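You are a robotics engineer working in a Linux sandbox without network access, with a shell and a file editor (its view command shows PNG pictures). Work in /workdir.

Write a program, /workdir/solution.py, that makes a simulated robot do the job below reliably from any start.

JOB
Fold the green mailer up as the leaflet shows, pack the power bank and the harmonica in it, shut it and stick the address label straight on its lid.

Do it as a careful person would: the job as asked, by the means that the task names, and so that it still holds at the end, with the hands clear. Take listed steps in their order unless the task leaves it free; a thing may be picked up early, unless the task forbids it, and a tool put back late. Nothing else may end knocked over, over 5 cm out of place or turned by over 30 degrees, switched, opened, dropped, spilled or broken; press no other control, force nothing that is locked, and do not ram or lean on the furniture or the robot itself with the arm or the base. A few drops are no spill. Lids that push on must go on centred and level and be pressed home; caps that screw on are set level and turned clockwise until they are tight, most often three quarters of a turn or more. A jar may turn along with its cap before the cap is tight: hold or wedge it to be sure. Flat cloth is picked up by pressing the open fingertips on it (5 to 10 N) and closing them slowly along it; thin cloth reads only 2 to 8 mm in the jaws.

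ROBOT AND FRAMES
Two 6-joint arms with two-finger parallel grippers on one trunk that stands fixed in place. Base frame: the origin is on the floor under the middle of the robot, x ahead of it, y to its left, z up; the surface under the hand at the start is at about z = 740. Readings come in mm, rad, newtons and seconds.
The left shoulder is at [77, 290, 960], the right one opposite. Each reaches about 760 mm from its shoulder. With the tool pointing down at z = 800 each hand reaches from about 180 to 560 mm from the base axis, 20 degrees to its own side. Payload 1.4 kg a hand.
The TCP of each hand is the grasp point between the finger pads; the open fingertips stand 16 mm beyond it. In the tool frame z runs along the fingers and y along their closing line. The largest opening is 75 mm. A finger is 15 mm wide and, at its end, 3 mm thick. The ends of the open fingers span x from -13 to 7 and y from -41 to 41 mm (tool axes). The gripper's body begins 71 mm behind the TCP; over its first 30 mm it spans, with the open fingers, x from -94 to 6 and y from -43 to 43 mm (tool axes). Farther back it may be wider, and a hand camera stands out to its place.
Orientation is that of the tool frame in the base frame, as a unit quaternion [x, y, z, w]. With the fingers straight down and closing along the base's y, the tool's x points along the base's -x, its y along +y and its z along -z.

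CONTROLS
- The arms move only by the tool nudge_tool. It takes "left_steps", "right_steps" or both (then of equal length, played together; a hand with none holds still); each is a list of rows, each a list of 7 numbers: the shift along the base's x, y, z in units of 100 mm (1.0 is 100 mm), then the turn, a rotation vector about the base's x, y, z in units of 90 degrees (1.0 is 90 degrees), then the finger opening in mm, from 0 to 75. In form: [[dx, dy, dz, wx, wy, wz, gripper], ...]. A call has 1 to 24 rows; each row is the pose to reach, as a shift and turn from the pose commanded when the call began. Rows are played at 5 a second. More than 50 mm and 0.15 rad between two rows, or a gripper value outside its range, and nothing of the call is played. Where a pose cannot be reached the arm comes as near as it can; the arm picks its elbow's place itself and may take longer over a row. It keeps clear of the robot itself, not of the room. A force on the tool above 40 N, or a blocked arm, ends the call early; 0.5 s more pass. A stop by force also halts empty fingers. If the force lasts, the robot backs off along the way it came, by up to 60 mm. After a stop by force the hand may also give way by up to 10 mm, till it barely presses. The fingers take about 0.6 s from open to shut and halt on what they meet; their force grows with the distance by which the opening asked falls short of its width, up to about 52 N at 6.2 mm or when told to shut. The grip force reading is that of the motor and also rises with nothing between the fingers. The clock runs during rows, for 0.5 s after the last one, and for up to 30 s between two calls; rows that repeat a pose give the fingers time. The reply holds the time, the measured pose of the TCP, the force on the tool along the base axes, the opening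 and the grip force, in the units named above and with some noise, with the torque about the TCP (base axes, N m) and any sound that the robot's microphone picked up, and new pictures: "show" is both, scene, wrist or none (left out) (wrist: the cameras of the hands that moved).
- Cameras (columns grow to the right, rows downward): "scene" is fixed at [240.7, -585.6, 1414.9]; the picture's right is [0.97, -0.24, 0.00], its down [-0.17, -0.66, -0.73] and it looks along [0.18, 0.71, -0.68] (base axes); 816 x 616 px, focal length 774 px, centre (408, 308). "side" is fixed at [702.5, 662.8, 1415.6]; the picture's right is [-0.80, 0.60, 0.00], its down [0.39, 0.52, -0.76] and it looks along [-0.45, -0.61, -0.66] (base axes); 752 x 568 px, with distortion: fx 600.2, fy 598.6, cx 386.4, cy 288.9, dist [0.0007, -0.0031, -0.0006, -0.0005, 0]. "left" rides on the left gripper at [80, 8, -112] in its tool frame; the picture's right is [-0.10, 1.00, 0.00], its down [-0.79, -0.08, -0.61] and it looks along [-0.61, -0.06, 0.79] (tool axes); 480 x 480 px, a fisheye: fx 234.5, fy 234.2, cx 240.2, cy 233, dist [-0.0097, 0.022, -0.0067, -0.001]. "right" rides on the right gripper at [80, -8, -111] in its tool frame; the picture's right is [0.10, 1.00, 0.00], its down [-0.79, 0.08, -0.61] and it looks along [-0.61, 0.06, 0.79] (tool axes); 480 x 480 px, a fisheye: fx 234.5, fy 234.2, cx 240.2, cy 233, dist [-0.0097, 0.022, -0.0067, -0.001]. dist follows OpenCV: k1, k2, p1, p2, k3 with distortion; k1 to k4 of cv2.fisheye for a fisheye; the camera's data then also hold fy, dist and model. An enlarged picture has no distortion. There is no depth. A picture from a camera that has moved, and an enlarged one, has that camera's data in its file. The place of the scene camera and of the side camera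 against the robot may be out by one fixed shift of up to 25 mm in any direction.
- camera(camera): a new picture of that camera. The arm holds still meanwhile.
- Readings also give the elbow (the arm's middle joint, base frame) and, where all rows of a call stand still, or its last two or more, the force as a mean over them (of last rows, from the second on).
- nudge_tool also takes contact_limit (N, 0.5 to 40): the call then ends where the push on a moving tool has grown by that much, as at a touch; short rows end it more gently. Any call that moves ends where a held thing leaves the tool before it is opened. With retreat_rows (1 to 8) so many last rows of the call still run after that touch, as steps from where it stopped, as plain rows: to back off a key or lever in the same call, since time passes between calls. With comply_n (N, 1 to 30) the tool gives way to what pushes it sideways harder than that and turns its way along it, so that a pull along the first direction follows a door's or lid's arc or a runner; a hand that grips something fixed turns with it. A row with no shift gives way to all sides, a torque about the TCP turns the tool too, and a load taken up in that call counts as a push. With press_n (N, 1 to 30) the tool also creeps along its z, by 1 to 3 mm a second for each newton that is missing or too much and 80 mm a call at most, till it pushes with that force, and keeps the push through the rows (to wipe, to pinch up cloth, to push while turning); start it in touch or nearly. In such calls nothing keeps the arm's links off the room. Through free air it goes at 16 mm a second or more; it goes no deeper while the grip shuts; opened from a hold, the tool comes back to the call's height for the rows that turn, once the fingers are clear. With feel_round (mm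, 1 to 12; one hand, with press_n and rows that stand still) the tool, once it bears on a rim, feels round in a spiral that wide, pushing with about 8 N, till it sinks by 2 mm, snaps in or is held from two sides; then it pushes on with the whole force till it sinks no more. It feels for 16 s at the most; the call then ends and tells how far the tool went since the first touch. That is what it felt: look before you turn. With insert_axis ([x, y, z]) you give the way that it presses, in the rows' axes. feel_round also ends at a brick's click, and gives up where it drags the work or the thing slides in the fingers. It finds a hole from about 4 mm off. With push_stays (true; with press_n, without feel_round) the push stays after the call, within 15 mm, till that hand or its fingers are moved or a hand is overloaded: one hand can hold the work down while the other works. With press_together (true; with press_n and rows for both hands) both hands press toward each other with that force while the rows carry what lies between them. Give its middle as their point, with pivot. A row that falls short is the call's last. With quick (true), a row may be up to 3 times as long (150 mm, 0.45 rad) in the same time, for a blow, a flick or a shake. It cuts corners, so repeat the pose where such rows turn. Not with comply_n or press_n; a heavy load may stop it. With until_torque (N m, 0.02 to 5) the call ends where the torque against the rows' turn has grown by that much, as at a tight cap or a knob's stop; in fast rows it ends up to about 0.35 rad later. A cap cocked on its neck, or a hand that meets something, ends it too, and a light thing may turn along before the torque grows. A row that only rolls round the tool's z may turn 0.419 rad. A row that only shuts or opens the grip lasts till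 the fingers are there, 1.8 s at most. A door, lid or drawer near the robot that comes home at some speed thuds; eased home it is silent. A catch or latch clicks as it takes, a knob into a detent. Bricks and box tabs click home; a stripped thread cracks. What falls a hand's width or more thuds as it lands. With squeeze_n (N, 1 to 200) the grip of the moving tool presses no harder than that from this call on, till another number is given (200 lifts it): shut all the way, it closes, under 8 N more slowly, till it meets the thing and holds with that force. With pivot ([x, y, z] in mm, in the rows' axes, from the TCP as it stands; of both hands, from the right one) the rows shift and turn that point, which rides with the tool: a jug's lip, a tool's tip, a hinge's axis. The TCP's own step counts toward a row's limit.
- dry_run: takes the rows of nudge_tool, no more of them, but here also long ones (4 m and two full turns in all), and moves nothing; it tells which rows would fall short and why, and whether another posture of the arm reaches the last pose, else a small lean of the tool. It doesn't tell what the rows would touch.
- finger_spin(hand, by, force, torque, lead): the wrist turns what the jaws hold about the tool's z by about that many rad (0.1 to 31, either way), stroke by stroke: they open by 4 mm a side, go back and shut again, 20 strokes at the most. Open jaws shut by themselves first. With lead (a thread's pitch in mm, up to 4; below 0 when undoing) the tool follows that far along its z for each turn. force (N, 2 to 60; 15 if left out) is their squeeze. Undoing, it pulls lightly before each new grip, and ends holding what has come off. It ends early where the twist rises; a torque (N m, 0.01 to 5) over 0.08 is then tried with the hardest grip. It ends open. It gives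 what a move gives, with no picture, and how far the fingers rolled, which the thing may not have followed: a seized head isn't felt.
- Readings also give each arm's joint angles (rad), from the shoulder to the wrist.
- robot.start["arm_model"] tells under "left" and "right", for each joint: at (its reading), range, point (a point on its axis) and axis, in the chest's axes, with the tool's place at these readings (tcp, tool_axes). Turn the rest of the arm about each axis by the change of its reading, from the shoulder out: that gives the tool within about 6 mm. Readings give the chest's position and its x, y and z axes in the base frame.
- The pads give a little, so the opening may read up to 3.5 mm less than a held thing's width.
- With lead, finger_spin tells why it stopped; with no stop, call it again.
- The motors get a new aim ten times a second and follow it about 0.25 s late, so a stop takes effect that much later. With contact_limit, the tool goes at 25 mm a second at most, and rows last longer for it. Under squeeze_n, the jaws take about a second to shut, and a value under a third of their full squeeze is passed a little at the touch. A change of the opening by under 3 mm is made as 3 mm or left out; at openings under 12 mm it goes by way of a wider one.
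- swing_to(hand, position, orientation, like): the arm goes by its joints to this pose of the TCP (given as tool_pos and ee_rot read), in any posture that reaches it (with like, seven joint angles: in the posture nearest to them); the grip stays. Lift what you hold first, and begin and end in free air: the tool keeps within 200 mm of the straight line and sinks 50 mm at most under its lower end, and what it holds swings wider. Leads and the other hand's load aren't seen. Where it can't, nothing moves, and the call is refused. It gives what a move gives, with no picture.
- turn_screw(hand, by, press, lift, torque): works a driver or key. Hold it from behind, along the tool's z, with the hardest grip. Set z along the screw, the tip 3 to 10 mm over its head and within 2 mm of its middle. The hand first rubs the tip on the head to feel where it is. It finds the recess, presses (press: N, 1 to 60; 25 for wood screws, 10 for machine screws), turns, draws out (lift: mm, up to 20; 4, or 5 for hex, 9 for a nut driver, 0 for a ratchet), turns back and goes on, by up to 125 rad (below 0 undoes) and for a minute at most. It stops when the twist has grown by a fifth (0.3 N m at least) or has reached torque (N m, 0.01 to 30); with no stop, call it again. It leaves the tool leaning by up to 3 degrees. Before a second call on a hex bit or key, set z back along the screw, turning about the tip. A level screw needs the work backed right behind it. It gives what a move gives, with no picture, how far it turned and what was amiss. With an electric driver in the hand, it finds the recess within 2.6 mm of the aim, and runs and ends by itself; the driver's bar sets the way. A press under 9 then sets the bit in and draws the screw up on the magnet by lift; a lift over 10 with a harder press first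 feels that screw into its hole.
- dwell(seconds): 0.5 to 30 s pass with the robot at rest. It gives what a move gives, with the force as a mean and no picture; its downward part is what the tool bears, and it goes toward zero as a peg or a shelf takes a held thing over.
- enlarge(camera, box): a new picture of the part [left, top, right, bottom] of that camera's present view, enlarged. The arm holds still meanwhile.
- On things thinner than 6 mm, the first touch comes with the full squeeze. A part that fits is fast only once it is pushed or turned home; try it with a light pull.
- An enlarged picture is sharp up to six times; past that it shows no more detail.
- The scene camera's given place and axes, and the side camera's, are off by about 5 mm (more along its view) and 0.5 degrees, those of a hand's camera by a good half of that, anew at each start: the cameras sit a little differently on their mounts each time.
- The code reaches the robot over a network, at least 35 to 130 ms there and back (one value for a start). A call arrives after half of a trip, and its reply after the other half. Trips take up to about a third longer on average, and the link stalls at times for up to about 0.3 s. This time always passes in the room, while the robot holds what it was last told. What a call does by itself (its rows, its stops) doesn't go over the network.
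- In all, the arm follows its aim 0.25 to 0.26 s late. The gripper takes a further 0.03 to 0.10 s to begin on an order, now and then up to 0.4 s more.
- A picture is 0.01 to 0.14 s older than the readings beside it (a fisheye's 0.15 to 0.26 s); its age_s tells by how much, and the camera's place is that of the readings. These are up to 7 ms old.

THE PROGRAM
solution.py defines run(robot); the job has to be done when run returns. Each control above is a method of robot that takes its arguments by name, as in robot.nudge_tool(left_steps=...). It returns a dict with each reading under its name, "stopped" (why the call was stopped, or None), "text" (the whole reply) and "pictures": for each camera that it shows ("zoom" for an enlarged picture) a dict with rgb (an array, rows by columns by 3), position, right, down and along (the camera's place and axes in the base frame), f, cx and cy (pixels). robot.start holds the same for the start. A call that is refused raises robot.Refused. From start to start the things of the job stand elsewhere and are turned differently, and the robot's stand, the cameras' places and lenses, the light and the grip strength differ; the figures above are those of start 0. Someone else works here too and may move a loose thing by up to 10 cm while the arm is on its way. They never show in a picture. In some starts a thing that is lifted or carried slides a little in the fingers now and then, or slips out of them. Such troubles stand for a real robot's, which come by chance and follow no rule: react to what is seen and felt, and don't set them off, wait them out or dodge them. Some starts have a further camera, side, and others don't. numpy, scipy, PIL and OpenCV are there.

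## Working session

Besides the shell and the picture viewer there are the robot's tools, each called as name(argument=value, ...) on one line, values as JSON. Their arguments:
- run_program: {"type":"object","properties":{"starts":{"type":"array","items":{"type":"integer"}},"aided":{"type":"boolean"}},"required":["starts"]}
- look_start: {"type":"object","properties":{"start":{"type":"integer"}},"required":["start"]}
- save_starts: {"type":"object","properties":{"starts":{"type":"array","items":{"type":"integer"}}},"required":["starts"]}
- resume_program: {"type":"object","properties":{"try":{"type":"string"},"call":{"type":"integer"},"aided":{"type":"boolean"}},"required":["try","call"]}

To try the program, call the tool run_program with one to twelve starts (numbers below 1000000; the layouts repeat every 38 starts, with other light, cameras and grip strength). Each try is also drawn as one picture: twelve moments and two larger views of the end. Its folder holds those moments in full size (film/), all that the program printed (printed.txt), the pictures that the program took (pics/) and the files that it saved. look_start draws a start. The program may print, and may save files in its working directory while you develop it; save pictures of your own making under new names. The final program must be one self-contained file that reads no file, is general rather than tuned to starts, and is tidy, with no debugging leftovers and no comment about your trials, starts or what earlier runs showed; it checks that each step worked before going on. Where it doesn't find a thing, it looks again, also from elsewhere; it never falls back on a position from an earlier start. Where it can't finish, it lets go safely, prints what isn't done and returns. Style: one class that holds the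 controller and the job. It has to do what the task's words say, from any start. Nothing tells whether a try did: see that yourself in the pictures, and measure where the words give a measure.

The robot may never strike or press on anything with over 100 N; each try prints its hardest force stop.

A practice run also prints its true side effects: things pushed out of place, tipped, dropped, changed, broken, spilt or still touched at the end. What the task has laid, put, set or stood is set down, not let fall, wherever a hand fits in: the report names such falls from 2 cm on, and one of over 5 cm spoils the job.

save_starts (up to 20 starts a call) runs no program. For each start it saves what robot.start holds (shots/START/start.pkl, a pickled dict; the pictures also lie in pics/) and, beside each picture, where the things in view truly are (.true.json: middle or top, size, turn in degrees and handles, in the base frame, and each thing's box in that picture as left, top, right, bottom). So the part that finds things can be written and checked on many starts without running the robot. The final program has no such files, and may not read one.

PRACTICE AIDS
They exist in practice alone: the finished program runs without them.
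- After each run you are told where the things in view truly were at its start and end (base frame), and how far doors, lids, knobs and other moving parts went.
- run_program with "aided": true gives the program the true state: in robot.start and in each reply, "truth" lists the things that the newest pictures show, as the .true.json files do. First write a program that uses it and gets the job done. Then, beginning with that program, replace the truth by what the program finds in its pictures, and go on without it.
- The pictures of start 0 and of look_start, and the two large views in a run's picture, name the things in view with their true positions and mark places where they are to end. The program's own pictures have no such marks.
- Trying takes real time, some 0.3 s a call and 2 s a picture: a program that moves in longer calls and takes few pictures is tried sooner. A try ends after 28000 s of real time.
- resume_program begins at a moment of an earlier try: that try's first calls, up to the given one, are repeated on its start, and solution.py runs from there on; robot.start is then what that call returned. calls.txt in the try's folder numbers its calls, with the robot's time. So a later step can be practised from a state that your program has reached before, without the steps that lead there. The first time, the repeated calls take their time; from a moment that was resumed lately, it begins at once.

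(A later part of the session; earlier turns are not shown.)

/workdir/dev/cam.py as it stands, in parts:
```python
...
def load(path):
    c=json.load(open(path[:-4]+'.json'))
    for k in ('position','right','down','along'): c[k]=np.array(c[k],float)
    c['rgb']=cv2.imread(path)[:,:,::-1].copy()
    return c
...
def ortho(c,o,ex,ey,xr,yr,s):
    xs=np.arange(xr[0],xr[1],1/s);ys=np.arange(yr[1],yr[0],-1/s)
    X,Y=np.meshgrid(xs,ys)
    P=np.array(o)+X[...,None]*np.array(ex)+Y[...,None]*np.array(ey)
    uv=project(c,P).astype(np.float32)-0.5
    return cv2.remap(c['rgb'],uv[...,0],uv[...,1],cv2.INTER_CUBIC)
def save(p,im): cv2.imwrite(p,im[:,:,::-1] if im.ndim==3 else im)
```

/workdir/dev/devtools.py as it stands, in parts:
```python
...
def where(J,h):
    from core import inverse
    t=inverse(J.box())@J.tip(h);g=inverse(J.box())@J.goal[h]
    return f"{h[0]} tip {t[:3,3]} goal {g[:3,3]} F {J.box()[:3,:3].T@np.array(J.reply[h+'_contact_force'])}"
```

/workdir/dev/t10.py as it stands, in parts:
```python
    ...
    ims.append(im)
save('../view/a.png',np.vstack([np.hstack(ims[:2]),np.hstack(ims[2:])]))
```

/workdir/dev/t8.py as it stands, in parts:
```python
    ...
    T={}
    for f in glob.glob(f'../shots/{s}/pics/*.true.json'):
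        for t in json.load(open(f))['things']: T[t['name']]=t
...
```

```bash
cd /workdir; cat dev/core.py
```

```text
"""Folds the green mailer, packs it, shuts it and labels it."""
import cv2
import numpy as np
from scipy.ndimage import map_coordinates
from scipy.spatial.transform import Rotation

HANDS = ("left", "right")
DEG = np.pi / 180
UP = np.array([0.0, 0.0, 1.0])
TABLE = 740.0
CARD = 3.0
JOINTS = [0, 1, 3, 4, 5, 6]
TIP = np.array([1.0, 0.0, 16.0])

# An arm's errors: joint zeros, backlash, sag, shift and turn of its foot, shift and turn of its camera.
ARM_MEAN = np.r_[0, 0, 0.7, 0, 0, 0, 0.15, 0.1, 0.03, 0.15, 0.13, 0.18, 0.05, -0.27, 0.85, 0.35,
                 0, 0, -1.5, 0, -0.75, 0, np.zeros(6)]
ARM_SPREAD = np.r_[0.6, 1, 1, 3.5, 2, 2.5, [0.04] * 6, 0.04, 0.08, 0.25, 0.25,
                   14, 8, 5, 0.7, 0.6, 0.3, 3, 3, 3, 0.25, 0.25, 0.25]
FRICTION = np.array([0.33, 1.35, 0.9, 1.15, 1.05, 0.88]) * DEG
STIFFNESS = np.array([80.0, 80.0, 80.0, 10.0, 10.0, 10.0]) * 1000


def mirrored(points):
    return [(-x, y) for x, y in points[::-1]]


def blank_panels():
    """The flat blank: name -> (parent, point on the hinge, hinge axis, outline, numbers of the cut edges)."""
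    notch = [(5, -108.7), (8.7, -112.5), (10, -117.8), (99.9, -117.8), (99.9, -58.9)]
    tuck = [(88, 231.2), (88, 266), (84.3, 275.7), (78, 282.6), (67, 286.3)]
    panels = {
        "base": (None, (0, 0), (1, 0), [(103.3, -58.9), (103.3, 58.9), (-103.3, 58.9), (-103.3, -58.9)], []),
        "front": ("base", (0, -58.9), (-1, 0), mirrored(notch) + [(0, -107.5)] + notch, [1, 8]),
        "back": ("base", (0, 58.9), (1, 0), [(99.9, 58.9), (99.9, 116.7), (-99.9, 116.7), (-99.9, 58.9)], []),
        "lid": ("back", (0, 116.7), (1, 0), [(92.1, 116.7), (92.1, 231.2), (-92.1, 231.2), (-92.1, 116.7)], []),
        "tuck": ("lid", (0, 231.2), (1, 0), tuck + mirrored(tuck), range(9)),
    }
    ear = [(99.9, 62.7), (153, 62.7), (156.2, 66), (156.2, 99.7), (132, 113.6), (99.9, 116.1)]
    wing = [(92.1, 120), (101, 122.7), (112.6, 129.8), (123.2, 140), (133.4, 154.2), (142.1, 170.5),
            (142.1, 209.8), (92.1, 227.8)]
    sides = {
        "front ear": ("front", 99.9, [(x, -y) for x, y in ear[::-1]], range(5)),
        "back ear": ("back", 99.9, ear, range(5)),
        "outer": ("base", 103.3, [(103.3, -61), (161.2, -61), (161.2, 61), (103.3, 61)], [0, 2]),
        "top": ("outer", 161.2, [(161.2, -57.3), (168.1, -57), (168.1, 57), (161.2, 57.3)], []),
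        "inner": ("top", 168.1, [(168.1, -57), (226.1, -53.7), (226.1, 53.7), (168.1, 57)], range(3)),
        "wing": ("lid", 92.1, wing, range(7)),
    }
    for side, sign in (("right", 1), ("left", -1)):
        for name, (parent, x, outline, cut) in sides.items():
            parent = f"{side} {parent}" if parent in sides else parent
            if sign < 0:
                outline, cut = mirrored(outline), [len(outline) - 2 - k for k in cut]
            panels[f"{side} {name}"] = (parent, (sign * x, 0), (0, -sign), outline, cut)
    return {name: (parent, np.array([*point, 0.0]), np.array([*axis, 0.0]), np.array(outline, float), list(cut))
            for name, (parent, point, axis, outline, cut) in panels.items()}


PANELS = blank_panels()
NAMES = list(PANELS)
ARM_AT = {"left": slice(0, 28), "right": slice(28, 56)}
BOX_AT = slice(56, 59)
FOLD_AT = {name: 58 + k for k, name in enumerate(NAMES) if k}
STATES = 58 + len(NAMES)


class Unfinished(Exception):
    """A step that could not be done."""


def unit(v):
    v = np.asarray(v, float)
    return v / np.maximum(np.linalg.norm(v, axis=-1, keepdims=True), 1e-12)


def skew(v):
    return np.array([[0, -v[2], v[1]], [v[2], 0, -v[0]], [-v[1], v[0], 0]])


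def turn(vector):
    angle = np.sqrt(np.dot(vector, vector))
    if angle < 1e-12:
        return np.eye(3)
    k = skew(np.asarray(vector) / angle)
    return np.eye(3) + np.sin(angle) * k + (1 - np.cos(angle)) * k @ k


def turn_of(matrix):
    return cv2.Rodrigues(np.ascontiguousarray(matrix))[0].ravel()


def frame(position=(0, 0, 0), axes=np.eye(3)):
    t = np.eye(4)
    t[:3, :3], t[:3, 3] = axes, position
    return t


def hinge(point, vector):
    r = turn(vector)
    return frame(point - r @ point, r)


def inverse(t):
    return frame(-t[:3, :3].T @ t[:3, 3], t[:3, :3].T)


def apply(t, points):
    return np.asarray(points, float) @ t[:3, :3].T + t[:3, 3]


def blend(a, b, share):
    """The pose that lies the given share of the way from a to b."""
    return frame(a[:3, 3] + share * (b[:3, 3] - a[:3, 3]), turn(share * turn_of(b[:3, :3] @ a[:3, :3].T)) @ a[:3, :3])


def hold_at(point, heading, lean_x=0.0, lean_y=0.0):
    """A fingertip pose: the camera side faces the heading, and the wrist leans toward +x and +y (degrees)."""
    c, s = np.cos(heading * DEG), np.sin(heading * DEG)
    down = np.array([[c, s, 0], [s, -c, 0], [0, 0, -1.0]])
    return frame(point, turn(np.array([-lean_y, lean_x, 0]) * DEG) @ down)


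def project(lens, local):
    """Pixels (centres at whole numbers) of points given in the camera's axes."""
    x, y, z = local[..., 0], local[..., 1], local[..., 2]
    if lens.get("model") == "fisheye":
        radius = np.hypot(x, y) + 1e-9
        angle = np.arctan2(radius, z)
        scale = angle * np.polyval([*lens["dist"][::-1], 1], angle ** 2) / radius
    else:
        scale = 1 / np.maximum(z, 1e-3)
    return np.stack([lens["cx"] + lens["f"] * scale * x, lens["cy"] + lens.get("fy", lens["f"]) * scale * y], -1) - 0.5


def sample(image, pixels):
    return map_coordinates(image, [pixels[..., 1], pixels[..., 0]], order=1, mode="constant", cval=np.nan)


def inside(outline, points):
    a, b = outline, np.roll(outline, -1, 0)
    x, y = points[..., 0, None], points[..., 1, None]
    rise = np.where(b[:, 1] == a[:, 1], 1e-9, b[:, 1] - a[:, 1])
    crossed = ((a[:, 1] > y) != (b[:, 1] > y)) & (x < a[:, 0] + (y - a[:, 1]) * (b[:, 0] - a[:, 0]) / rise)
    return crossed.sum(-1) % 2 == 1


class MailerJob:
    """The controller of both arms, the estimate of arms and mailer, and the steps of the job."""

    def __init__(self, robot):
        self.robot = robot
        self.reply = robot.start
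        self.model, self.joints, self.command, self.aim, self.way = {}, {}, {}, {}, {}
        self.lag, self.lag_spread, self.grip, self.goal, self.mount = {}, {}, {}, {}, {}
        chest = np.array(robot.start["chest position"])
        for hand in HANDS:
            m = robot.start["arm_model"][hand]
            axes = Rotation.from_matrix(np.array(m["tool_axes"]).T).as_matrix()
            self.model[hand] = dict(at=np.array(m["at"])[JOINTS], range=np.array(m["range"])[JOINTS],
                                    point=np.array(m["point"])[JOINTS] + chest, axis=unit(m["axis"])[JOINTS],
                                    tool=frame(np.array(m["tcp"]) + chest, axes))
            self.way[hand] = np.zeros(6)
            self.lag[hand] = np.stack([np.zeros(6), FRICTION], 1)
            self.lag_spread[hand] = np.array([np.diag([0.3 * f, 0.3 * f]) ** 2 for f in FRICTION])
            self.grip[hand] = robot.start[f"{hand}_opening"]
        self.state = np.r_[ARM_MEAN, ARM_MEAN, np.zeros(STATES - 56)]
        self.spread = np.diag(np.r_[ARM_SPREAD, ARM_SPREAD, 30, 30, 8, np.full(STATES - 59, 0.05)] ** 2)
        self.note(robot.start)
        for hand in HANDS:
            self.command[hand], self.aim[hand] = self.read_tool(hand), self.joints[hand]
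            self.goal[hand] = self.tip(hand)

    # ---- the arms

    def chain(self, hand, q):
        """The tool's pose at these joint angles, and each joint's point and axis."""
        m, t = self.model[hand], np.eye(4)
        points, axes = np.empty((6, 3)), np.empty((6, 3))
        for j in range(6):
            points[j], axes[j] = apply(t, m["point"][j]), t[:3, :3] @ m["axis"][j]
            t = t @ hinge(m["point"][j], m["axis"][j] * (q[j] - m["at"][j]))
        return t @ m["tool"], points, axes

    def solve(self, hand, pose, seed, margin=0.0):
        """Joint angles for a tool pose, and how far they miss it."""
        q, limits = np.array(seed, float), self.model[hand]["range"]
        weight = np.array([1, 1, 1, 100, 100, 100.0])
        for _ in range(40):
            t, points, axes = self.chain(hand, q)
            error = np.r_[pose[:3, 3] - t[:3, 3], turn_of(pose[:3, :3] @ t[:3, :3].T)] * weight
            if np.linalg.norm(error) < 0.02:
                break
            jacobian = np.vstack([np.cross(axes, t[:3, 3] - points).T, axes.T]) * weight[:, None]
            step = np.linalg.solve(jacobian.T @ jacobian + 9 * np.eye(6), jacobian.T @ error)
            step *= min(1, 0.4 / max(abs(step).max(), 1e-9))
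            q = np.clip(q + step, limits[:, 0] + margin, limits[:, 1] - margin)
        return q, np.linalg.norm(error)

    def weight_torques(self, hand, q):
        tool, points, axes = self.chain(hand, q)
        places = np.array([(points[1] + points[2]) / 2, (points[2] + points[3]) / 2, points[4],
                           apply(tool, [-44, 0, -120])])
        weights = np.outer([1.2, 1.0, 0.7, 0.7], -9.81 * UP)
        return np.array([np.cross(places[j:] - points[j + 1], weights[j:]).sum(0) @ axes[j + 1]
                         for j in range(4)]) / 1000

    def joint_errors(self, hand, q, way, state):
        c = state[ARM_AT[hand]]
        return (c[:6] - c[6:12] * way + np.r_[0, c[12:16] * self.weight_torques(hand, q), 0]) * DEG

    def foot(self, hand, state):
        c = state[ARM_AT[hand]]
        return frame(c[16:19]) @ hinge(self.model[hand]["point"][0], c[19:22] * DEG)

    def correction(self, hand, q, way, state):
        """What takes a pose as read to where it truly is."""
        true = self.chain(hand, q + self.joint_errors(hand, q, way, state))[0]
        return self.foot(hand, state) @ true @ inverse(self.chain(hand, q)[0])

    def read_tool(self, hand):
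        return frame(self.reply[f"{hand}_tool_pos"], Rotation.from_quat(self.reply[f"{hand}_ee_rot"]).as_matrix())

    def tip(self, hand):
        """The true pose of the fingertips' end."""
        fix = self.correction(hand, self.joints[hand], self.way[hand], self.state)
        return fix @ self.read_tool(hand) @ frame(TIP)

    def motors_for(self, hand, tip, seed):
        """The joint readings at which the fingertips truly have this pose, and by how much they miss it."""
        errors = self.joint_errors(hand, seed, 0, self.state)
        tool = inverse(self.foot(hand, self.state)) @ tip @ frame(-TIP)
        q, miss = self.solve(hand, tool, seed + errors, margin=-0.1)
        q = q - self.joint_errors(hand, q - errors, 0, self.state)
        limits = self.model[hand]["range"]
        beyond = np.maximum(np.maximum(limits[:, 0] + 0.03 - q, q - limits[:, 1] + 0.03), 0)
        return q, miss + 200 * beyond.sum()

    def note(self, reply):
        if "left_tool_pos" in reply:
            self.reply = reply
            for hand in HANDS:
                self.joints[hand] = np.array(reply[f"{hand}_joint angles"])[JOINTS]
        return reply

    def learn_lag(self, hand):
        """Updates how far each joint rests behind its aim, from a move through free air."""
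        for j in np.nonzero(abs(self.way[hand]) > 0.99)[0]:
            row = np.array([1, self.way[hand][j]])
            spread = self.lag_spread[hand][j] + np.diag([0.08, 0.04]) ** 2 * FRICTION[j] ** 2
            gain = spread @ row / (row @ spread @ row + (0.15 * FRICTION[j]) ** 2)
            surprise = self.aim[hand][j] - self.joints[hand][j] - row @ self.lag[hand][j]
            self.lag[hand][j] += gain * np.clip(surprise, -FRICTION[j], FRICTION[j])
            self.lag_spread[hand][j] = spread - np.outer(gain, row @ spread)

    def aims(self, hand, track):
        """The motors' aims and ways along a track of (fingertip pose, opening, push), with friction made up for."""
        q, way, result = self.joints[hand], self.way[hand], []
        limits = self.model[hand]["range"]
        for pose, opening, push in track:
            new, miss = self.motors_for(hand, pose, q)
            if miss > 8:
                raise Unfinished(f"the {hand} hand cannot reach {np.round(pose[:3, 3])}")
            way = np.clip(way + (new - q) / (0.1 * DEG), -1, 1)
            q = new
            aim = q + self.lag[hand][:, 0] + (self.lag[hand][:, 1] + self.state[ARM_AT[hand]][6:12] * DEG) * way
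            if push is not None:
                tool, points, axes = self.chain(hand, q)
                aim = aim + np.cross(axes, apply(tool, TIP) - points) @ push / STIFFNESS
            result.append((np.clip(aim, limits[:, 0] + 0.01, limits[:, 1] - 0.01), way, opening))
        return result

    def play(self, tracks, free=True, rest=1, **options):
        """Plays tracks of equal length for one or both hands."""
        hands = list(tracks)
        planned = {hand: self.aims(hand, tracks[hand]) for hand in hands}
        rows, last = [], {hand: self.aim[hand] for hand in hands}
        for k in range(len(planned[hands[0]])):
            parts = 1
            for hand in hands:
                a, b = self.chain(hand, last[hand])[0], self.chain(hand, planned[hand][k][0])[0]
                parts = max(parts, np.linalg.norm(b[:3, 3] - a[:3, 3]) / 42,
                            np.linalg.norm(turn_of(b[:3, :3] @ a[:3, :3].T)) / 0.13)
            for share in np.linspace(0, 1, int(np.ceil(parts)) + 1)[1:]:
                rows.append({hand: (last[hand] + share * (planned[hand][k][0] - last[hand]), *planned[hand][k][1:])
                             for hand in hands})
            last = {hand: planned[hand][k][0] for hand in hands}
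        rows += rows[-1:] * rest
        for first in range(0, len(rows), 24):
            self.send(rows[first:first + 24], options)
        for hand in hands:
            self.goal[hand] = tracks[hand][-1][0]
            if free:
                self.learn_lag(hand)

    def send(self, rows, options):
        steps = {}
        for hand in rows[0]:
            start, steps[f"{hand}_steps"] = self.command[hand], []
            for row in rows:
                pose = self.chain(hand, row[hand][0])[0]
                step = np.r_[(pose[:3, 3] - start[:3, 3]) / 100, turn_of(pose[:3, :3] @ start[:3, :3].T) / (np.pi / 2)]
                steps[f"{hand}_steps"].append([*map(float, step), float(row[hand][2])])
        reply = self.note(self.robot.nudge_tool(**steps, **options))
        for hand in rows[0]:
            self.aim[hand], self.way[hand], self.grip[hand] = rows[-1][hand]
            self.command[hand] = self.chain(hand, self.aim[hand])[0]
        extra = [line for line in reply["text"].split("\n") if not line.startswith(("left_", "right_", "t:", "chest", "left joints", "right joints", "truth"))]
        if reply["stopped"] or extra:
            print("NOTE", reply["t"], reply["stopped"], extra)

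    def track(self, hand, poses, step, opening=None, push=None):
        """Even steps from the hand's last goal through the given poses."""
        opening = self.grip[hand] if opening is None else opening
        result, last = [], self.goal[hand]
        for pose in poses:
            count = max(np.linalg.norm(pose[:3, 3] - last[:3, 3]) / step,
                        np.linalg.norm(turn_of(pose[:3, :3] @ last[:3, :3].T)) / min(0.12, step / 100), 1)
            result += [(blend(last, pose, s), opening, push) for s in np.linspace(0, 1, int(np.ceil(count)) + 1)[1:]]
            last = pose
        return result

    def move(self, hand, *poses, step=25.0, opening=None, push=None, free=True, rest=1, **options):
        self.play({hand: self.track(hand, poses, step, opening, push)}, free and push is None, rest, **options)

    def settle(self, hand, within=1.0):
        """Corrects what is left of the way to the goal."""
        for _ in range(3):
            if np.linalg.norm(self.tip(hand)[:3, 3] - self.goal[hand][:3, 3]) < within:
                break
            self.move(hand, self.goal[hand])

    def swing(self, hand, tip):
        """Goes to a pose in free air by the joints, which also makes the commanded pose known."""
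        q, _ = self.motors_for(hand, tip, self.joints[hand])
        pose = self.chain(hand, q)[0]
        before = self.joints[hand]
        self.note(self.robot.swing_to(hand=hand, position=pose[:3, 3].tolist(), like=np.insert(q, 2, 0).tolist(),
                                      orientation=Rotation.from_matrix(pose[:3, :3]).as_quat().tolist()))
        self.command[hand], self.aim[hand], self.goal[hand] = pose, q, tip
        self.way[hand] = np.clip((self.joints[hand] - before) / (0.1 * DEG), -1, 1)

    # ---- pictures

    def view_of(self, hand, picture):
        rgb = picture["rgb"].astype(np.float32)
        axes = Rotation.from_matrix(np.stack([picture["right"], picture["down"], picture["along"]], 1)).as_matrix()
        soft = cv2.GaussianBlur(rgb, (0, 0), 0.7)
        red, green, blue = cv2.split(soft)
        return dict(hand=hand, lens={k: v for k, v in picture.items() if k != "rgb"}, rgb=rgb,
                    read=frame(picture["position"], axes), joints=self.joints[hand], way=self.way[hand],
                    green=green - red, light=soft.mean(2),
                    card=((green - red > 0.2 * (green + red + 10)) & (green > 0.95 * blue)).astype(np.float32))

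    def look(self, hand):
        return self.view_of(hand, self.robot.camera(camera=hand)["pictures"][hand])

    def camera_pose(self, view, state):
        c = state[ARM_AT[view["hand"]]]
        fix = self.correction(view["hand"], view["joints"], view["way"], state)
        return fix @ view["read"] @ frame(c[22:25], turn(c[25:] * DEG))

    def camera_slopes(self, view, state):
        """How the camera shifts and turns (world axes) with each of its arm's errors."""
        hand, camera = view["hand"], self.camera_pose(view, state)
        _, points, axes = self.chain(hand, view["joints"] + self.joint_errors(hand, view["joints"], view["way"], state))
        place = camera[:3, 3]
        joints = np.vstack([np.cross(axes, place - apply(self.foot(hand, state), points)).T, axes.T]) * DEG
        foot = np.block([[np.eye(3), -skew(place - points[0]) * DEG], [np.zeros((3, 3)), np.eye(3) * DEG]])
        mount = np.kron(np.diag([1, DEG]), camera[:3, :3])
        return np.hstack([joints, -joints * view["way"], joints[:, 1:5] * self.weight_torques(hand, view["joints"]),
                          foot, mount])

    # ---- the mailer's model

    def box(self, state=None):
        """The mailer's frame: under the middle of its base, x to its right side, y toward its lid."""
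        x, y, yaw = (self.state if state is None else state)[BOX_AT]
        return frame([x, y, TABLE], turn(yaw * DEG * UP))

    def fold(self, name):
        return self.state[FOLD_AT[name]]

    def panel_frames(self, state):
        frames = {"base": self.box(state) @ frame(UP * CARD / 2)}
        for name, (parent, point, axis, _, _) in PANELS.items():
            if parent:
                frames[name] = frames[parent] @ hinge(point, axis * state[FOLD_AT[name]] * DEG)
        return frames

    def edge_points(self, frames, eye):
        """Points on the rims of the faces that the eye sees: place, outward direction, edge direction, panel."""
        result = []
        for k, (name, (_, _, _, outline, cut)) in enumerate(PANELS.items()):
            t = frames[name]
            face = np.sign(apply(inverse(t), eye)[2]) * CARD / 2
            for e in cut:
                a, b = outline[e], outline[e + 1]
                length = np.linalg.norm(b - a)
                if length < 8:
                    continue
                count, along = max(1, int((length - 4) / 5)), (b - a) / length
                for s in 2 + (length - 4) * (np.arange(count) + 0.5) / count:
                    result.append(np.r_[apply(t, [*(a + s * along), face]), t[:3, :2] @ [along[1], -along[0]],
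                                        t[:3, :2] @ along, k])
        result = np.array(result)
        return result[:, :3], result[:, 3:6], result[:, 6:9], result[:, 9].astype(int)

    def hidden(self, frames, eye, points, owners):
        result = np.zeros(len(points), bool)
        for k, name in enumerate(NAMES):
            back = inverse(frames[name])
            a, b = apply(back, eye), apply(back, points)
            share = a[2] / np.where(a[2] == b[:, 2], 1e-9, a[2] - b[:, 2])
            near = (share > 0) & (share < 1) & (owners != k)
            result[near] |= inside(PANELS[name][3], (a + share[near, None] * (b[near] - a))[:, :2])
        return result

    def find_edges(self, view, camera, frames, reach):
        """Seeks the mailer's edges within reach (pixels) of where they are expected."""
        eye, back = camera[:3, 3], inverse(camera)
        points, outward, along, owners = self.edge_points(frames, eye)
        pixel = project(view["lens"], apply(back, points))
        tangent = unit(project(view["lens"], apply(back, points + along)) - pixel)
        normal = np.stack([tangent[:, 1], -tangent[:, 0]], 1)
        normal *= np.sign(((project(view["lens"], apply(back, points + outward)) - pixel) * normal).sum(1))[:, None]
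        offsets = np.arange(-reach - 1, reach + 1.01, 0.5)
        profile = sample(view["green"], pixel[:, None] + offsets[:, None] * normal[:, None])
        drop = np.nan_to_num(profile[:, :-2] - profile[:, 2:])
        best = np.argmax(drop[:, 1:-1] * (1 - 0.3 * abs(offsets[2:-2]) / reach), 1) + 1
        a, b, c = (drop[np.arange(len(points)), best + k] for k in (-1, 0, 1))
        offset = offsets[best + 1] + 0.5 * np.clip(0.5 * (a - c) / np.minimum(a - 2 * b + c, -1e-6), -1, 1) - 0.2
        found = pixel + offset[:, None] * normal
        good = (b > 7) & (b >= np.maximum(a, c)) & (sample(view["card"], found - 2.5 * normal) > 0.5)
        good &= sample(view["light"], found + 3 * normal) > 45
        good &= ~self.hidden(frames, eye, points, owners)
        good &= ~self.hidden(frames, eye, points + 3 * outward, owners) & ~self.covered(frames, points + 3 * outward, owners)
        return points[good], owners[good], found[good], normal[good]

    def covered(self, frames, points, owners):
        result = np.zeros(len(points), bool)
        for k, name in enumerate(NAMES):
            local = apply(inverse(frames[name]), points)
            result |= (owners != k) & (abs(local[:, 2]) < 3) & inside(PANELS[name][3], local[:, :2])
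        return result

    def point_slopes(self, frames, points, owners):
        """How points of the panels move with the mailer's place and folds."""
        slopes = np.zeros((len(points), 3, STATES))
        slopes[:, 0, 56] = slopes[:, 1, 57] = 1
        slopes[:, :, 58] = np.cross(UP, points - frames["base"][:3, 3]) * DEG
        for k in np.unique(owners):
            name, mine = NAMES[k], owners == k
            while name != "base":
                parent, point, axis, _, _ = PANELS[name]
                t = frames[name]
                slopes[mine, :, FOLD_AT[name]] = np.cross(t[:3, :3] @ axis, points[mine] - apply(t, point)) * DEG
                name = parent
        return slopes

    def absorb(self, view, reaches=(8, 5, 3, 2.5, 2.5)):
        """Fits the estimate of the arm and the mailer to a picture. Returns the number of edge points that fit."""
        prior = np.r_[self.state, np.zeros(6)]
        information = np.zeros((STATES + 6, STATES + 6))
        information[:STATES, :STATES] = np.linalg.inv(self.spread)
        information[STATES:, STATES:] = np.diag(1 / np.array([0.5, 0.5, 0.5, 0.1 * DEG, 0.1 * DEG, 0.1 * DEG]) ** 2)
        x = prior.copy()

        def camera_at(x):
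            camera = self.camera_pose(view, x)
            return frame(camera[:3, 3] + x[-6:-3], turn(x[-3:]) @ camera[:3, :3])

        for reach in reaches:
            frames = self.panel_frames(x)
            points, owners, found, normal = self.find_edges(view, camera_at(x), frames, reach)
            if len(points) < 8:
                return 0
            flat = np.array([apply(inverse(frames[NAMES[k]]), p) for p, k in zip(points, owners)])
            for _ in range(3):
                frames, camera = self.panel_frames(x), camera_at(x)
                stack = np.array([frames[name] for name in NAMES])[owners]
                points = np.einsum("nij,nj->ni", stack[:, :3, :3], flat) + stack[:, :3, 3]
                misses = [((project(view["lens"], apply(inverse(camera), points + d)) - found) * normal).sum(1)
                          for d in np.vstack([np.zeros(3), np.eye(3) * 0.1])]
                miss, pull = misses[0], (np.array(misses[1:]) - misses[0]).T / 0.1
                by_camera = -np.hstack([pull, np.cross(points - camera[:3, 3], pull)])
                slopes = np.hstack([np.einsum("ni,nis->ns", pull, self.point_slopes(frames, points, owners)), by_camera])
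                slopes[:, ARM_AT[view["hand"]]] = by_camera @ self.camera_slopes(view, x)
                weight = 1 / (1 + (miss / max(0.5, reach / 5)) ** 2) / max(0.7, reach / 5) ** 2
                total = information + (slopes.T * weight) @ slopes
                x -= np.linalg.solve(total, (slopes.T * weight) @ miss + information @ (x - prior))
        self.state, self.spread = x[:STATES], np.linalg.inv(total)[:STATES, :STATES]
        view["camera"], view["edges"] = camera_at(x), (found, miss, owners)
        return int((abs(miss) < 1).sum())
```

```bash
cd /workdir; cat dev/devtools.py; cat solution.py; cat dev/cam.py
```

```text
import pickle,numpy as np,os,glob
np.set_printoptions(suppress=True,linewidth=200,precision=1,floatmode='fixed')
def truth(reply): return {t['name']:t for t in reply.get('truth',[])}
class Counter:
    def __init__(s,robot,n=0): s._r=robot;s.n=n;s.Refused=robot.Refused;s.start=robot.start;s.last=robot.start
    def __getattr__(s,name):
        f=getattr(s._r,name)
        def g(**k):
            r=f(**k);s.n+=1;s.last=r;return r
        return g
def dev(J,n=0): J.robot=Counter(J.robot,n)
def checkpoint(J,name):
    d={k:v for k,v in J.__dict__.items() if k!='robot' and not callable(v)}
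    pickle.dump((J.robot.n,d),open(f'ck_{name}.pkl','wb'));print('checkpoint',name,'call',J.robot.n)
def restore(cls,robot,path):
    n,d=pickle.load(open(path,'rb'));J=cls.__new__(cls);J.__dict__.update(d);J.robot=Counter(robot,n);return J
SHORT={'front wall':'front','back wall':'back','tuck flap':'tuck'}
def folds(reply):
    out={}
    for t in reply.get('truth',[]):
        if 'now' in t:
            n=t['name'][13:];n=SHORT.get(n,n).replace(' wall top',' top').replace(' wall','').replace('lid wing','wing');out[n]=t['now']
    return out
def show(J,tag=''):
    r=J.robot.last;T=truth(r);b=T.get('green mailer',{})
    print(tag,f"#{J.robot.n}",b.get('centre'),b.get('yaw'),b.get('tilt'),{k.replace('right ','R').replace('left ','L'):v for k,v in folds(r).items() if abs(v)>0.5})
def snap(J,cam='side',size=330,at=(0,20,30)):
    from core import project,apply
    c=J.fixed[cam];P=apply(J.box(),at)-c['position']
    loc=np.array([P@c['right'],P@c['down'],P@c['along']]);u=project({k:v for k,v in c.items() if k!='model'},loc);w=size/2*c['f']/loc[2]
    H,W=c['shape']
    b=[int(max(0,u[0]-w*1.32)),int(max(0,u[1]-w)),int(min(W,u[0]+w*1.32)),int(min(H,u[1]+w))]
    return J.robot.enlarge(camera=cam,box=b)
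def fixed(J,start):
    st=pickle.load(open(f'/workdir/shots/{start}/start.pkl','rb'))
    J.fixed={k:{**{a:b for a,b in p.items() if a!='rgb'},'shape':p['rgb'].shape[:2]} for k,p in st['pictures'].items()}
def where(J,h):
    from core import inverse
    t=inverse(J.box())@J.tip(h);g=inverse(J.box())@J.goal[h]
    return f"{h[0]} tip {t[:3,3]} goal {g[:3,3]} F {J.box()[:3,:3].T@np.array(J.reply[h+'_contact_force'])}"
import sys,pickle,copy
sys.path.insert(0,'/workdir/dev')
from core import *
from devtools import *
def run(robot):
    J=restore(MailerJob,robot,'/workdir/runs/009_start28/ck_a.pkl');fixed(J,28)
    B=J.box();P=lambda *a,**k:B@hold_at(*a,**k)
    J.move('left',J.goal['left'],push=-18*UP)
    for lean,f in((-20,7),(-35,7),(-10,7),(-25,12)):
        W=lambda y,z:P([50,y,z],0,10,lean)
        print('lean',lean,'f',f)
        J.move('right',W(-130,20),W(-130,8),opening=0)
        J.move('right',W(-128,-3),W(-120,-3),step=3,push=-1*UP)
        F=B[:3,:3]@[0,f,0]
        J.move('right',W(-119,-3),step=3,push=F);print(where(J,'right'));show(J)
        if f==7 and lean==-20:snap(J,size=120,at=(50,-118,10));snap(J,'scene',size=120,at=(50,-118,10))
        for z in(0,2,4,7,10,14):
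            J.move('right',W(-119+z*z/120,z),step=1.5,push=F);print(where(J,'right'),folds(J.reply).get('front'))
            if np.linalg.norm(J.tip('right')[:3,3]-J.goal['right'][:3,3])>12:break
        J.move('right',W(-130,30),step=8);show(J,'released')
        if folds(J.reply)['front']>8:break
    snap(J)
    checkpoint(J,'b')
import cv2,numpy as np,json
def load(path):
    c=json.load(open(path[:-4]+'.json'))
    for k in ('position','right','down','along'): c[k]=np.array(c[k],float)
    c['rgb']=cv2.imread(path)[:,:,::-1].copy()
    return c
def project(c,P):
    P=np.asarray(P,float)
    d=P-c['position']
    x=d@c['right'];y=d@c['down'];z=d@c['along']
    f=c['f'];fy=c.get('fy',f)
    if c.get('model')=='fisheye':
        r=np.hypot(x,y)+1e-9;th=np.arctan2(r,z);k=c['dist']
        td=th*(1+k[0]*th**2+k[1]*th**4+k[2]*th**6+k[3]*th**8)
        return np.stack([c['cx']+f*td*x/r,c['cy']+fy*td*y/r],-1)
    x=x/z;y=y/z
    if c.get('model')=='radial':
        k1,k2,p1,p2,k3=c['dist'];r2=x*x+y*y;g=1+k1*r2+k2*r2*r2+k3*r2**3
        x,y=x*g+2*p1*x*y+p2*(r2+2*x*x),y*g+p1*(r2+2*y*y)+2*p2*x*y
    return np.stack([c['cx']+f*x,c['cy']+fy*y],-1)
def ortho(c,o,ex,ey,xr,yr,s):
    xs=np.arange(xr[0],xr[1],1/s);ys=np.arange(yr[1],yr[0],-1/s)
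    X,Y=np.meshgrid(xs,ys)
    P=np.array(o)+X[...,None]*np.array(ex)+Y[...,None]*np.array(ey)
    uv=project(c,P).astype(np.float32)-0.5
    return cv2.remap(c['rgb'],uv[...,0],uv[...,1],cv2.INTER_CUBIC)
def save(p,im): cv2.imwrite(p,im[:,:,::-1] if im.ndim==3 else im)
```

View /workdir/start0/pics/000_scene.png

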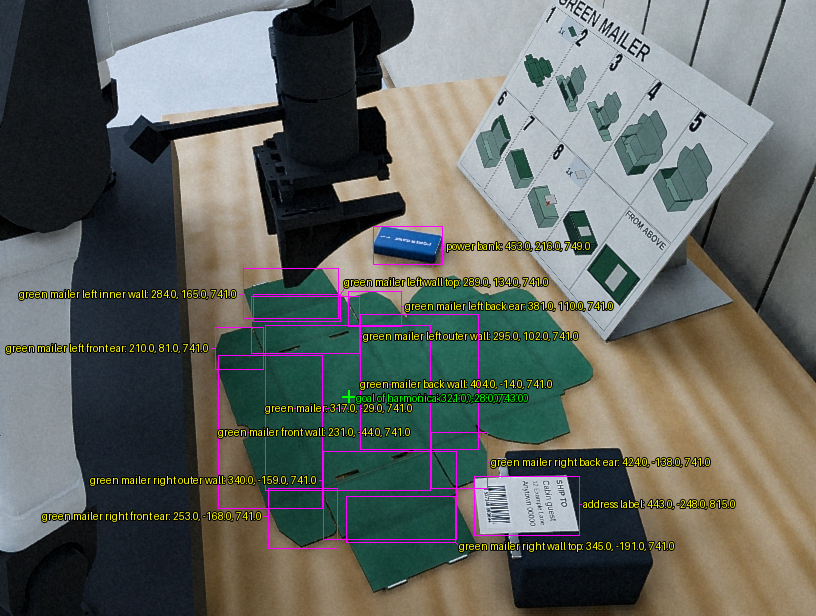

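View /workdir/runs/004_start0/pics/002_zoom.png

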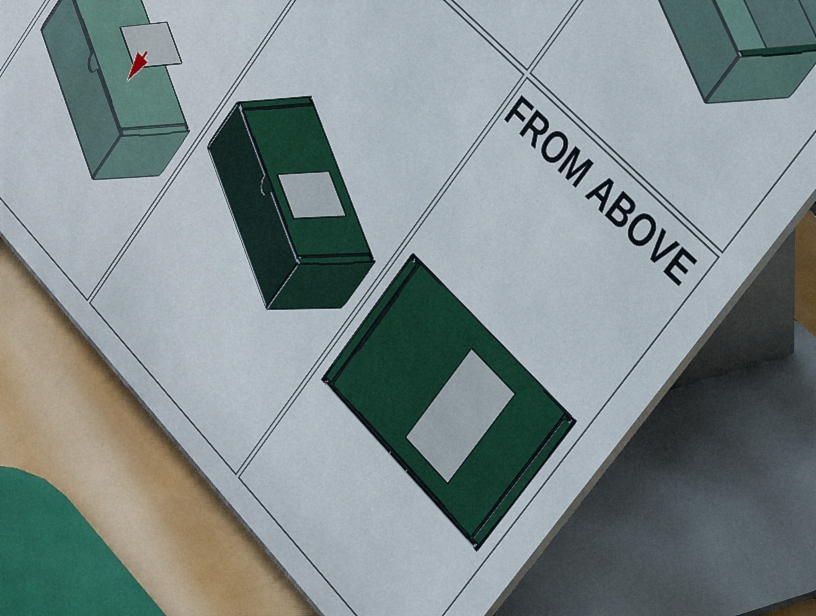

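```bash
cd /workdir; cat runs/008_start28/solution.py; ls runs/004_start0/pics view; cat shots/0/pics/000_scene.true.json | head -c 5000
```

```text
import sys,pickle,copy
sys.path.insert(0,'/workdir/dev')
from core import *
from devtools import *
def run(robot):
    J=MailerJob(robot);dev(J)
    b=truth(robot.start)['green mailer'];J.state[BOX_AT]=[*b['centre'][:2],b['yaw']]
    J.spread[56:59,56:59]=np.diag([.1,.1,.01])
    B=J.box()
    park={'left':hold_at([280,330,950],170),'right':hold_at([280,-330,950],-170)}
    views=[]
    for h,s in(('left',1),('right',-1)):
        J.swing(h,park[h])
    for h,s in(('left',1),('right',-1)):
        for k,(x,y,z,hd,lx,ly,g) in enumerate([(400,60,880,170,0,0,75),(450,40,800,110,-20,10,75),(380,-20,790,200,-10,25,75),(520,20,800,150,-30,10,40),(330,100,790,90,10,-10,0),(350,120,800,200,10,0,0),(430,-60,790,130,-25,25,75)]):
            try: J.move(h,hold_at([x,s*y,z],s*hd,lx,s*ly),opening=g,rest=2)
            except Unfinished as e: print(e);continue
            v=J.look(h);p0=J.tip(h)
            n=J.absorb(v,(30,20,12,8,5,3,2.5,2.5) if k==0 else (10,6,3,2.5))
            print(h,n,'corr',J.tip(h)[:3,3]-p0[:3,3],'track',p0[:3,3]-J.goal[h][:3,3],'lag',J.lag[h].T.ravel()/DEG)
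            v['opening']=J.reply[h+'_opening'];views.append(v)
        J.move(h,hold_at([380,s*100,900],s*170),park[h])
    pickle.dump((views,J.state),open('views.pkl','wb'))
    checkpoint(J,'cal')
runs/004_start0/pics:
000_left.json
000_left.png
000_right.json
000_right.png
000_scene.json
000_scene.png
000_side.json
000_side.png
001_zoom.json
001_zoom.png
002_zoom.json
002_zoom.png
003_zoom.json
003_zoom.png
004_zoom.json
004_zoom.png
005_zoom.json
005_zoom.png
006_zoom.json
006_zoom.png
007_zoom.json
007_zoom.png
008_zoom.json
008_zoom.png
009_zoom.json
009_zoom.png
010_zoom.json
010_zoom.png
011_zoom.json
011_zoom.png
012_zoom.json
012_zoom.png
013_zoom.json
013_zoom.png
014_zoom.json
014_zoom.png
015_zoom.json
015_zoom.png

view:
a.png
b.png
{"time_s": 0.0, "things": [{"name": "green mailer", "centre": [317.0, -29.0, 741.0], "size": [206.0, 118.0, 3.0], "yaw": -80.0, "tilt": 0, "foot_top_z": [740.0, 743.0], "box": [265, 325, 430, 490]}, {"name": "power bank", "centre": [453.0, 216.0, 749.0], "size": [88.0, 46.0, 18.0], "yaw": 151.0, "tilt": 0, "foot_top_z": [740.0, 758.0], "box": [373, 226, 442, 264]}, {"name": "green mailer inside", "top": [321.0, -28.0, 743.0], "size": [162.0, 91.0], "yaw": -80.0}, {"name": "harmonica", "centre": [330.0, 402.0, 749.0], "size": [102.0, 28.0, 18.0], "yaw": 77.0, "tilt": 0, "foot_top_z": [740.0, 758.0]}, {"name": "address label", "centre": [443.0, -248.0, 815.0], "size": [56.0, 84.0, 0.0], "yaw": -102.0, "tilt": 0, "foot_top_z": [814.0, 816.0], "box": [474, 476, 579, 535]}, {"name": "green mailer front wall", "centre": [231.0, -44.0, 741.0], "moves": "turns", "axis": [-0.17, 0.99, 0.0], "pivot": [259.0, -39.0, 741.0], "now": 0.0, "shut_open": [90.0, 0.0], "box": [218, 355, 322, 508]}, {"name": "green mailer left wall top", "centre":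 [289.0, 134.0, 741.0], "moves": "turns", "axis": [0.99, 0.17, 0.0], "pivot": [290.0, 130.0, 741.0], "now": 0.0, "shut_open": [90.0, 0.0], "box": [253, 294, 340, 321]}, {"name": "green mailer left inner wall", "centre": [284.0, 165.0, 741.0], "handles": [[280.0, 186.0, 741.0]], "moves": "turns", "axis": [0.99, 0.17, 0.0], "pivot": [289.0, 137.0, 741.0], "now": 0.0, "shut_open": [90.0, 0.0], "box": [243, 268, 338, 318]}, {"name": "green mailer left outer wall", "centre": [295.0, 102.0, 741.0], "moves": "turns", "axis": [0.99, 0.17, 0.0], "pivot": [300.0, 73.0, 741.0], "now": -0.0, "shut_open": [90.0, 0.0], "box": [251, 296, 359, 353]}, {"name": "green mailer left back ear", "centre": [381.0, 110.0, 741.0], "handles": [[374.0, 130.0, 741.0]], "moves": "turns", "axis": [0.99, 0.17, 0.0], "pivot": [388.0, 85.0, 741.0], "now": 0.0, "shut_open": [90.0, 0.0], "box": [348, 291, 401, 326]}, {"name": "green mailer right front ear", "centre": [253.0, -168.0, 741.0], "handles": [[260.0, -188.0, 741.0]], "moves": "turns", "axis": [-0.99, -0.17, 0.0], "pivot": [247.0, -142.0, 741.0], "now": -0.0, "shut_open": [90.0, 0.0], "box": [268, 488, 337, 548]}, {"name": "green mailer right outer wall", "centre": [340.0, -159.0, 741.0], "moves": "turns", "axis": [-0.99, -0.17, 0.0], "pivot": [335.0, -131.0, 741.0], "now": -0.0, "shut_open": [90.0, 0.0], "box": [323, 451, 456, 539]}, {"name": "green mailer left front ear", "centre": [210.0, 81.0, 741.0], "handles": [[211.0, 102.0, 741.0]], "moves": "turns", "axis": [0.99, 0.17, 0.0], "pivot": [213.0, 55.0, 741.0], "now": -0.0, "shut_open": [90.0, 0.0], "box": [215, 327, 263, 369]}, {"name": "green mailer back wall", "centre": [404.0, -14.0, 741.0], "moves": "turns", "axis": [0.17, -0.99, 0.0], "pivot": [375.0, -19.0, 741.0], "now": -0.0, "shut_open":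 [90.0, 0.0], "box": [360, 314, 478, 449]}, {"name": "green mailer right wall top", "centre": [345.0, -191.0, 741.0], "moves": "turns", "axis": [-0.99, -0.17, 0.0], "pivot": [344.0, -188.0, 741.0], "now": 0.0, "shut_open": [90.0, 0.0], "box": [346, 496, 455, 542]}, {"name": "green mailer right back ear", "centre": [424.0, -138.0, 741.0], "handles": [[424.0, -160.0, 741.0]], "moves": "turns", "axis": [-0.99, -0.17, 0.0], "pivot": [421.0, -112.0, 741.0], "now": 0.0, "shut_open": [90.0, 0.0], "box": [431, 432, 487, 488]}]}
```

```bash
cd /workdir; cat > dev/lay.py <<'E'
import json,glob,numpy as np,cv2,sys
sys.path.insert(0,'dev')
from cam import *
ims=[]
for s in range(38):
    T={}
    for f in glob.glob(f'shots/{s}/pics/*.true.json'):
        for t in json.load(open(f))['things']:T[t['name']]=t
    g=lambda n:(T[n]['centre'][:2],T[n]['yaw']) if n in T else None
    print(s,*[('%4d %4d %4d |'%(*g(n)[0],g(n)[1]) if g(n) else ' none |') for n in('green mailer','power bank','harmonica','address label')])
    c=load(f'shots/{s}/pics/000_side.png');d=load(f'shots/{s}/pics/000_scene.png')
    a=ortho(c,[0,0,740],[0,-1,0],[1,0,0],(-650,650),(50,950),0.2);b=ortho(d,[0,0,740],[0,-1,0],[1,0,0],(-650,650),(50,950),0.2)
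    m=np.where((b.sum(2)>a.sum(2)*0.9)[...,None],b,a).copy()
    cv2.putText(m,str(s),(3,14),0,0.5,(255,255,0),1)
    for x in(200,400,600):cv2.line(m,(126,int((950-x)*.2)),(134,int((950-x)*.2)),(255,0,0))
    ims.append(m)
ims+=[ims[0]*0]*4
save('view/a.png',np.vstack([np.hstack(ims[i*6:i*6+6]) for i in range(7)]))
E
python3 dev/lay.py
```

```text
0  317  -29  -80 |  453  216  151 |  330  402   77 |  443 -248 -102 |
1  374 -183  -19 |  509  200  -66 |  418  299   -7 |  491 -417  -82 |
2  309   52 -125 |  516  180   64 |  320  253  163 |  345 -424 -111 |
3  421   21  124 |  459  352   20 |  339  275  139 |  539 -350  -64 |
4  478 -136  128 |  363  276  -97 |  554  236  -10 |  610 -425  -59 |
5  372 -148  -95 |  551  241   45 |  429  348  102 |  440 -437  -59 |
6  305   -2  -74 |  417  313 -159 |  224  297 -160 |  389 -367 -118 |
7  406  -75  -60 |  430  203 -146 |  361  353  174 |  461 -427 -117 |
8  328  -42  -52 |  510  333  -79 |  301  286 -139 |  567 -286  -95 |
9  386 -197 -123 |  598  241   38 |  328   82 -168 |  475 -526  -71 |
10  313   17 -108 |  501  257   74 |  327  340 -142 |  415 -309  -53 |
11  289   79  -92 |  545  347  168 |  271  397   82 |  417 -278  -69 |
12  398  -62 -106 |  519  297   15 |  402  256    0 |  498 -347  -93 |
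13  254  -54 -103 |  398  293  -87 |  229  221 -140 |  366 -397  -73 |
14  436   17    4 |  453  368  160 |  259  386 -149 |  553 -331  -99 |
15  395   23  -85 |  608  258   67 |  450  346   11 |  439 -323  -72 |
16  316   17 -111 |  451  346 -127 |  301  292    7 |  550 -247  -59 |
17  410   15 -107 |  380  327   -2 |  496  319  -50 |  563 -273  -89 |
18  287 -328   53 |  445   79 -107 |  309   44 -133 |  none |
19  410    7 -126 |  397  281   18 |  605  251 -163 |  656 -240 -111 |
20  432   22  -67 |  460  340  -17 |  291  290  119 |  391 -357  -71 |
21  437 -100  -67 |  540  217  142 |  415  219   67 |  627 -462 -102 |
22  433  -18  -85 |  643  251  -94 |  398  368  136 |  523 -353  -76 |
23  476  -82   -3 |  409  312   -5 |  462  234   19 |  406 -373  -94 |
24  278   89  -83 |  395  451 -150 |  267  461 -173 |  511 -294 -115 |
25  450 -162  -63 |  611  157 -101 |  475  153  178 |  631 -493  -63 |
26  397   31  -85 |  577  229 -164 |  337  299   42 |  488 -223 -106 |
27  439  155  -99 |  366  435  151 |  598  333  128 |  623 -291  -71 |
28  442  -14  -89 |  601  233  -97 |  452  264 -114 |  607 -338 -122 |
29  404   -6  -78 |  446  327  -57 |  325  286 -133 |  359 -351  -85 |
30  457 -163 -139 |  616  155  137 |  435  134  149 |  470 -540  -63 |
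31  265 -140  -74 |  283  203  -51 |  385  143 -121 |  286 -507  -55 |
32  565    0   84 |  497  369  -79 |  306  356 -141 |  541 -286  -98 |
33  351 -100   44 |  304  258  159 |  543  142   65 |  524 -374  -64 |
34  541  -68   50 |  645  212 -121 |  435  262   82 |  477 -400 -110 |
35  412  -83 -125 |  342  285  167 |  500  279   84 |  494 -435  -77 |
36  451  -82  -69 |  585  243 -139 |  491  238   94 |  612 -290  -61 |
37  288   16  -55 |  372  354  135 |  275  236  169 |  517 -400 -107 |
```

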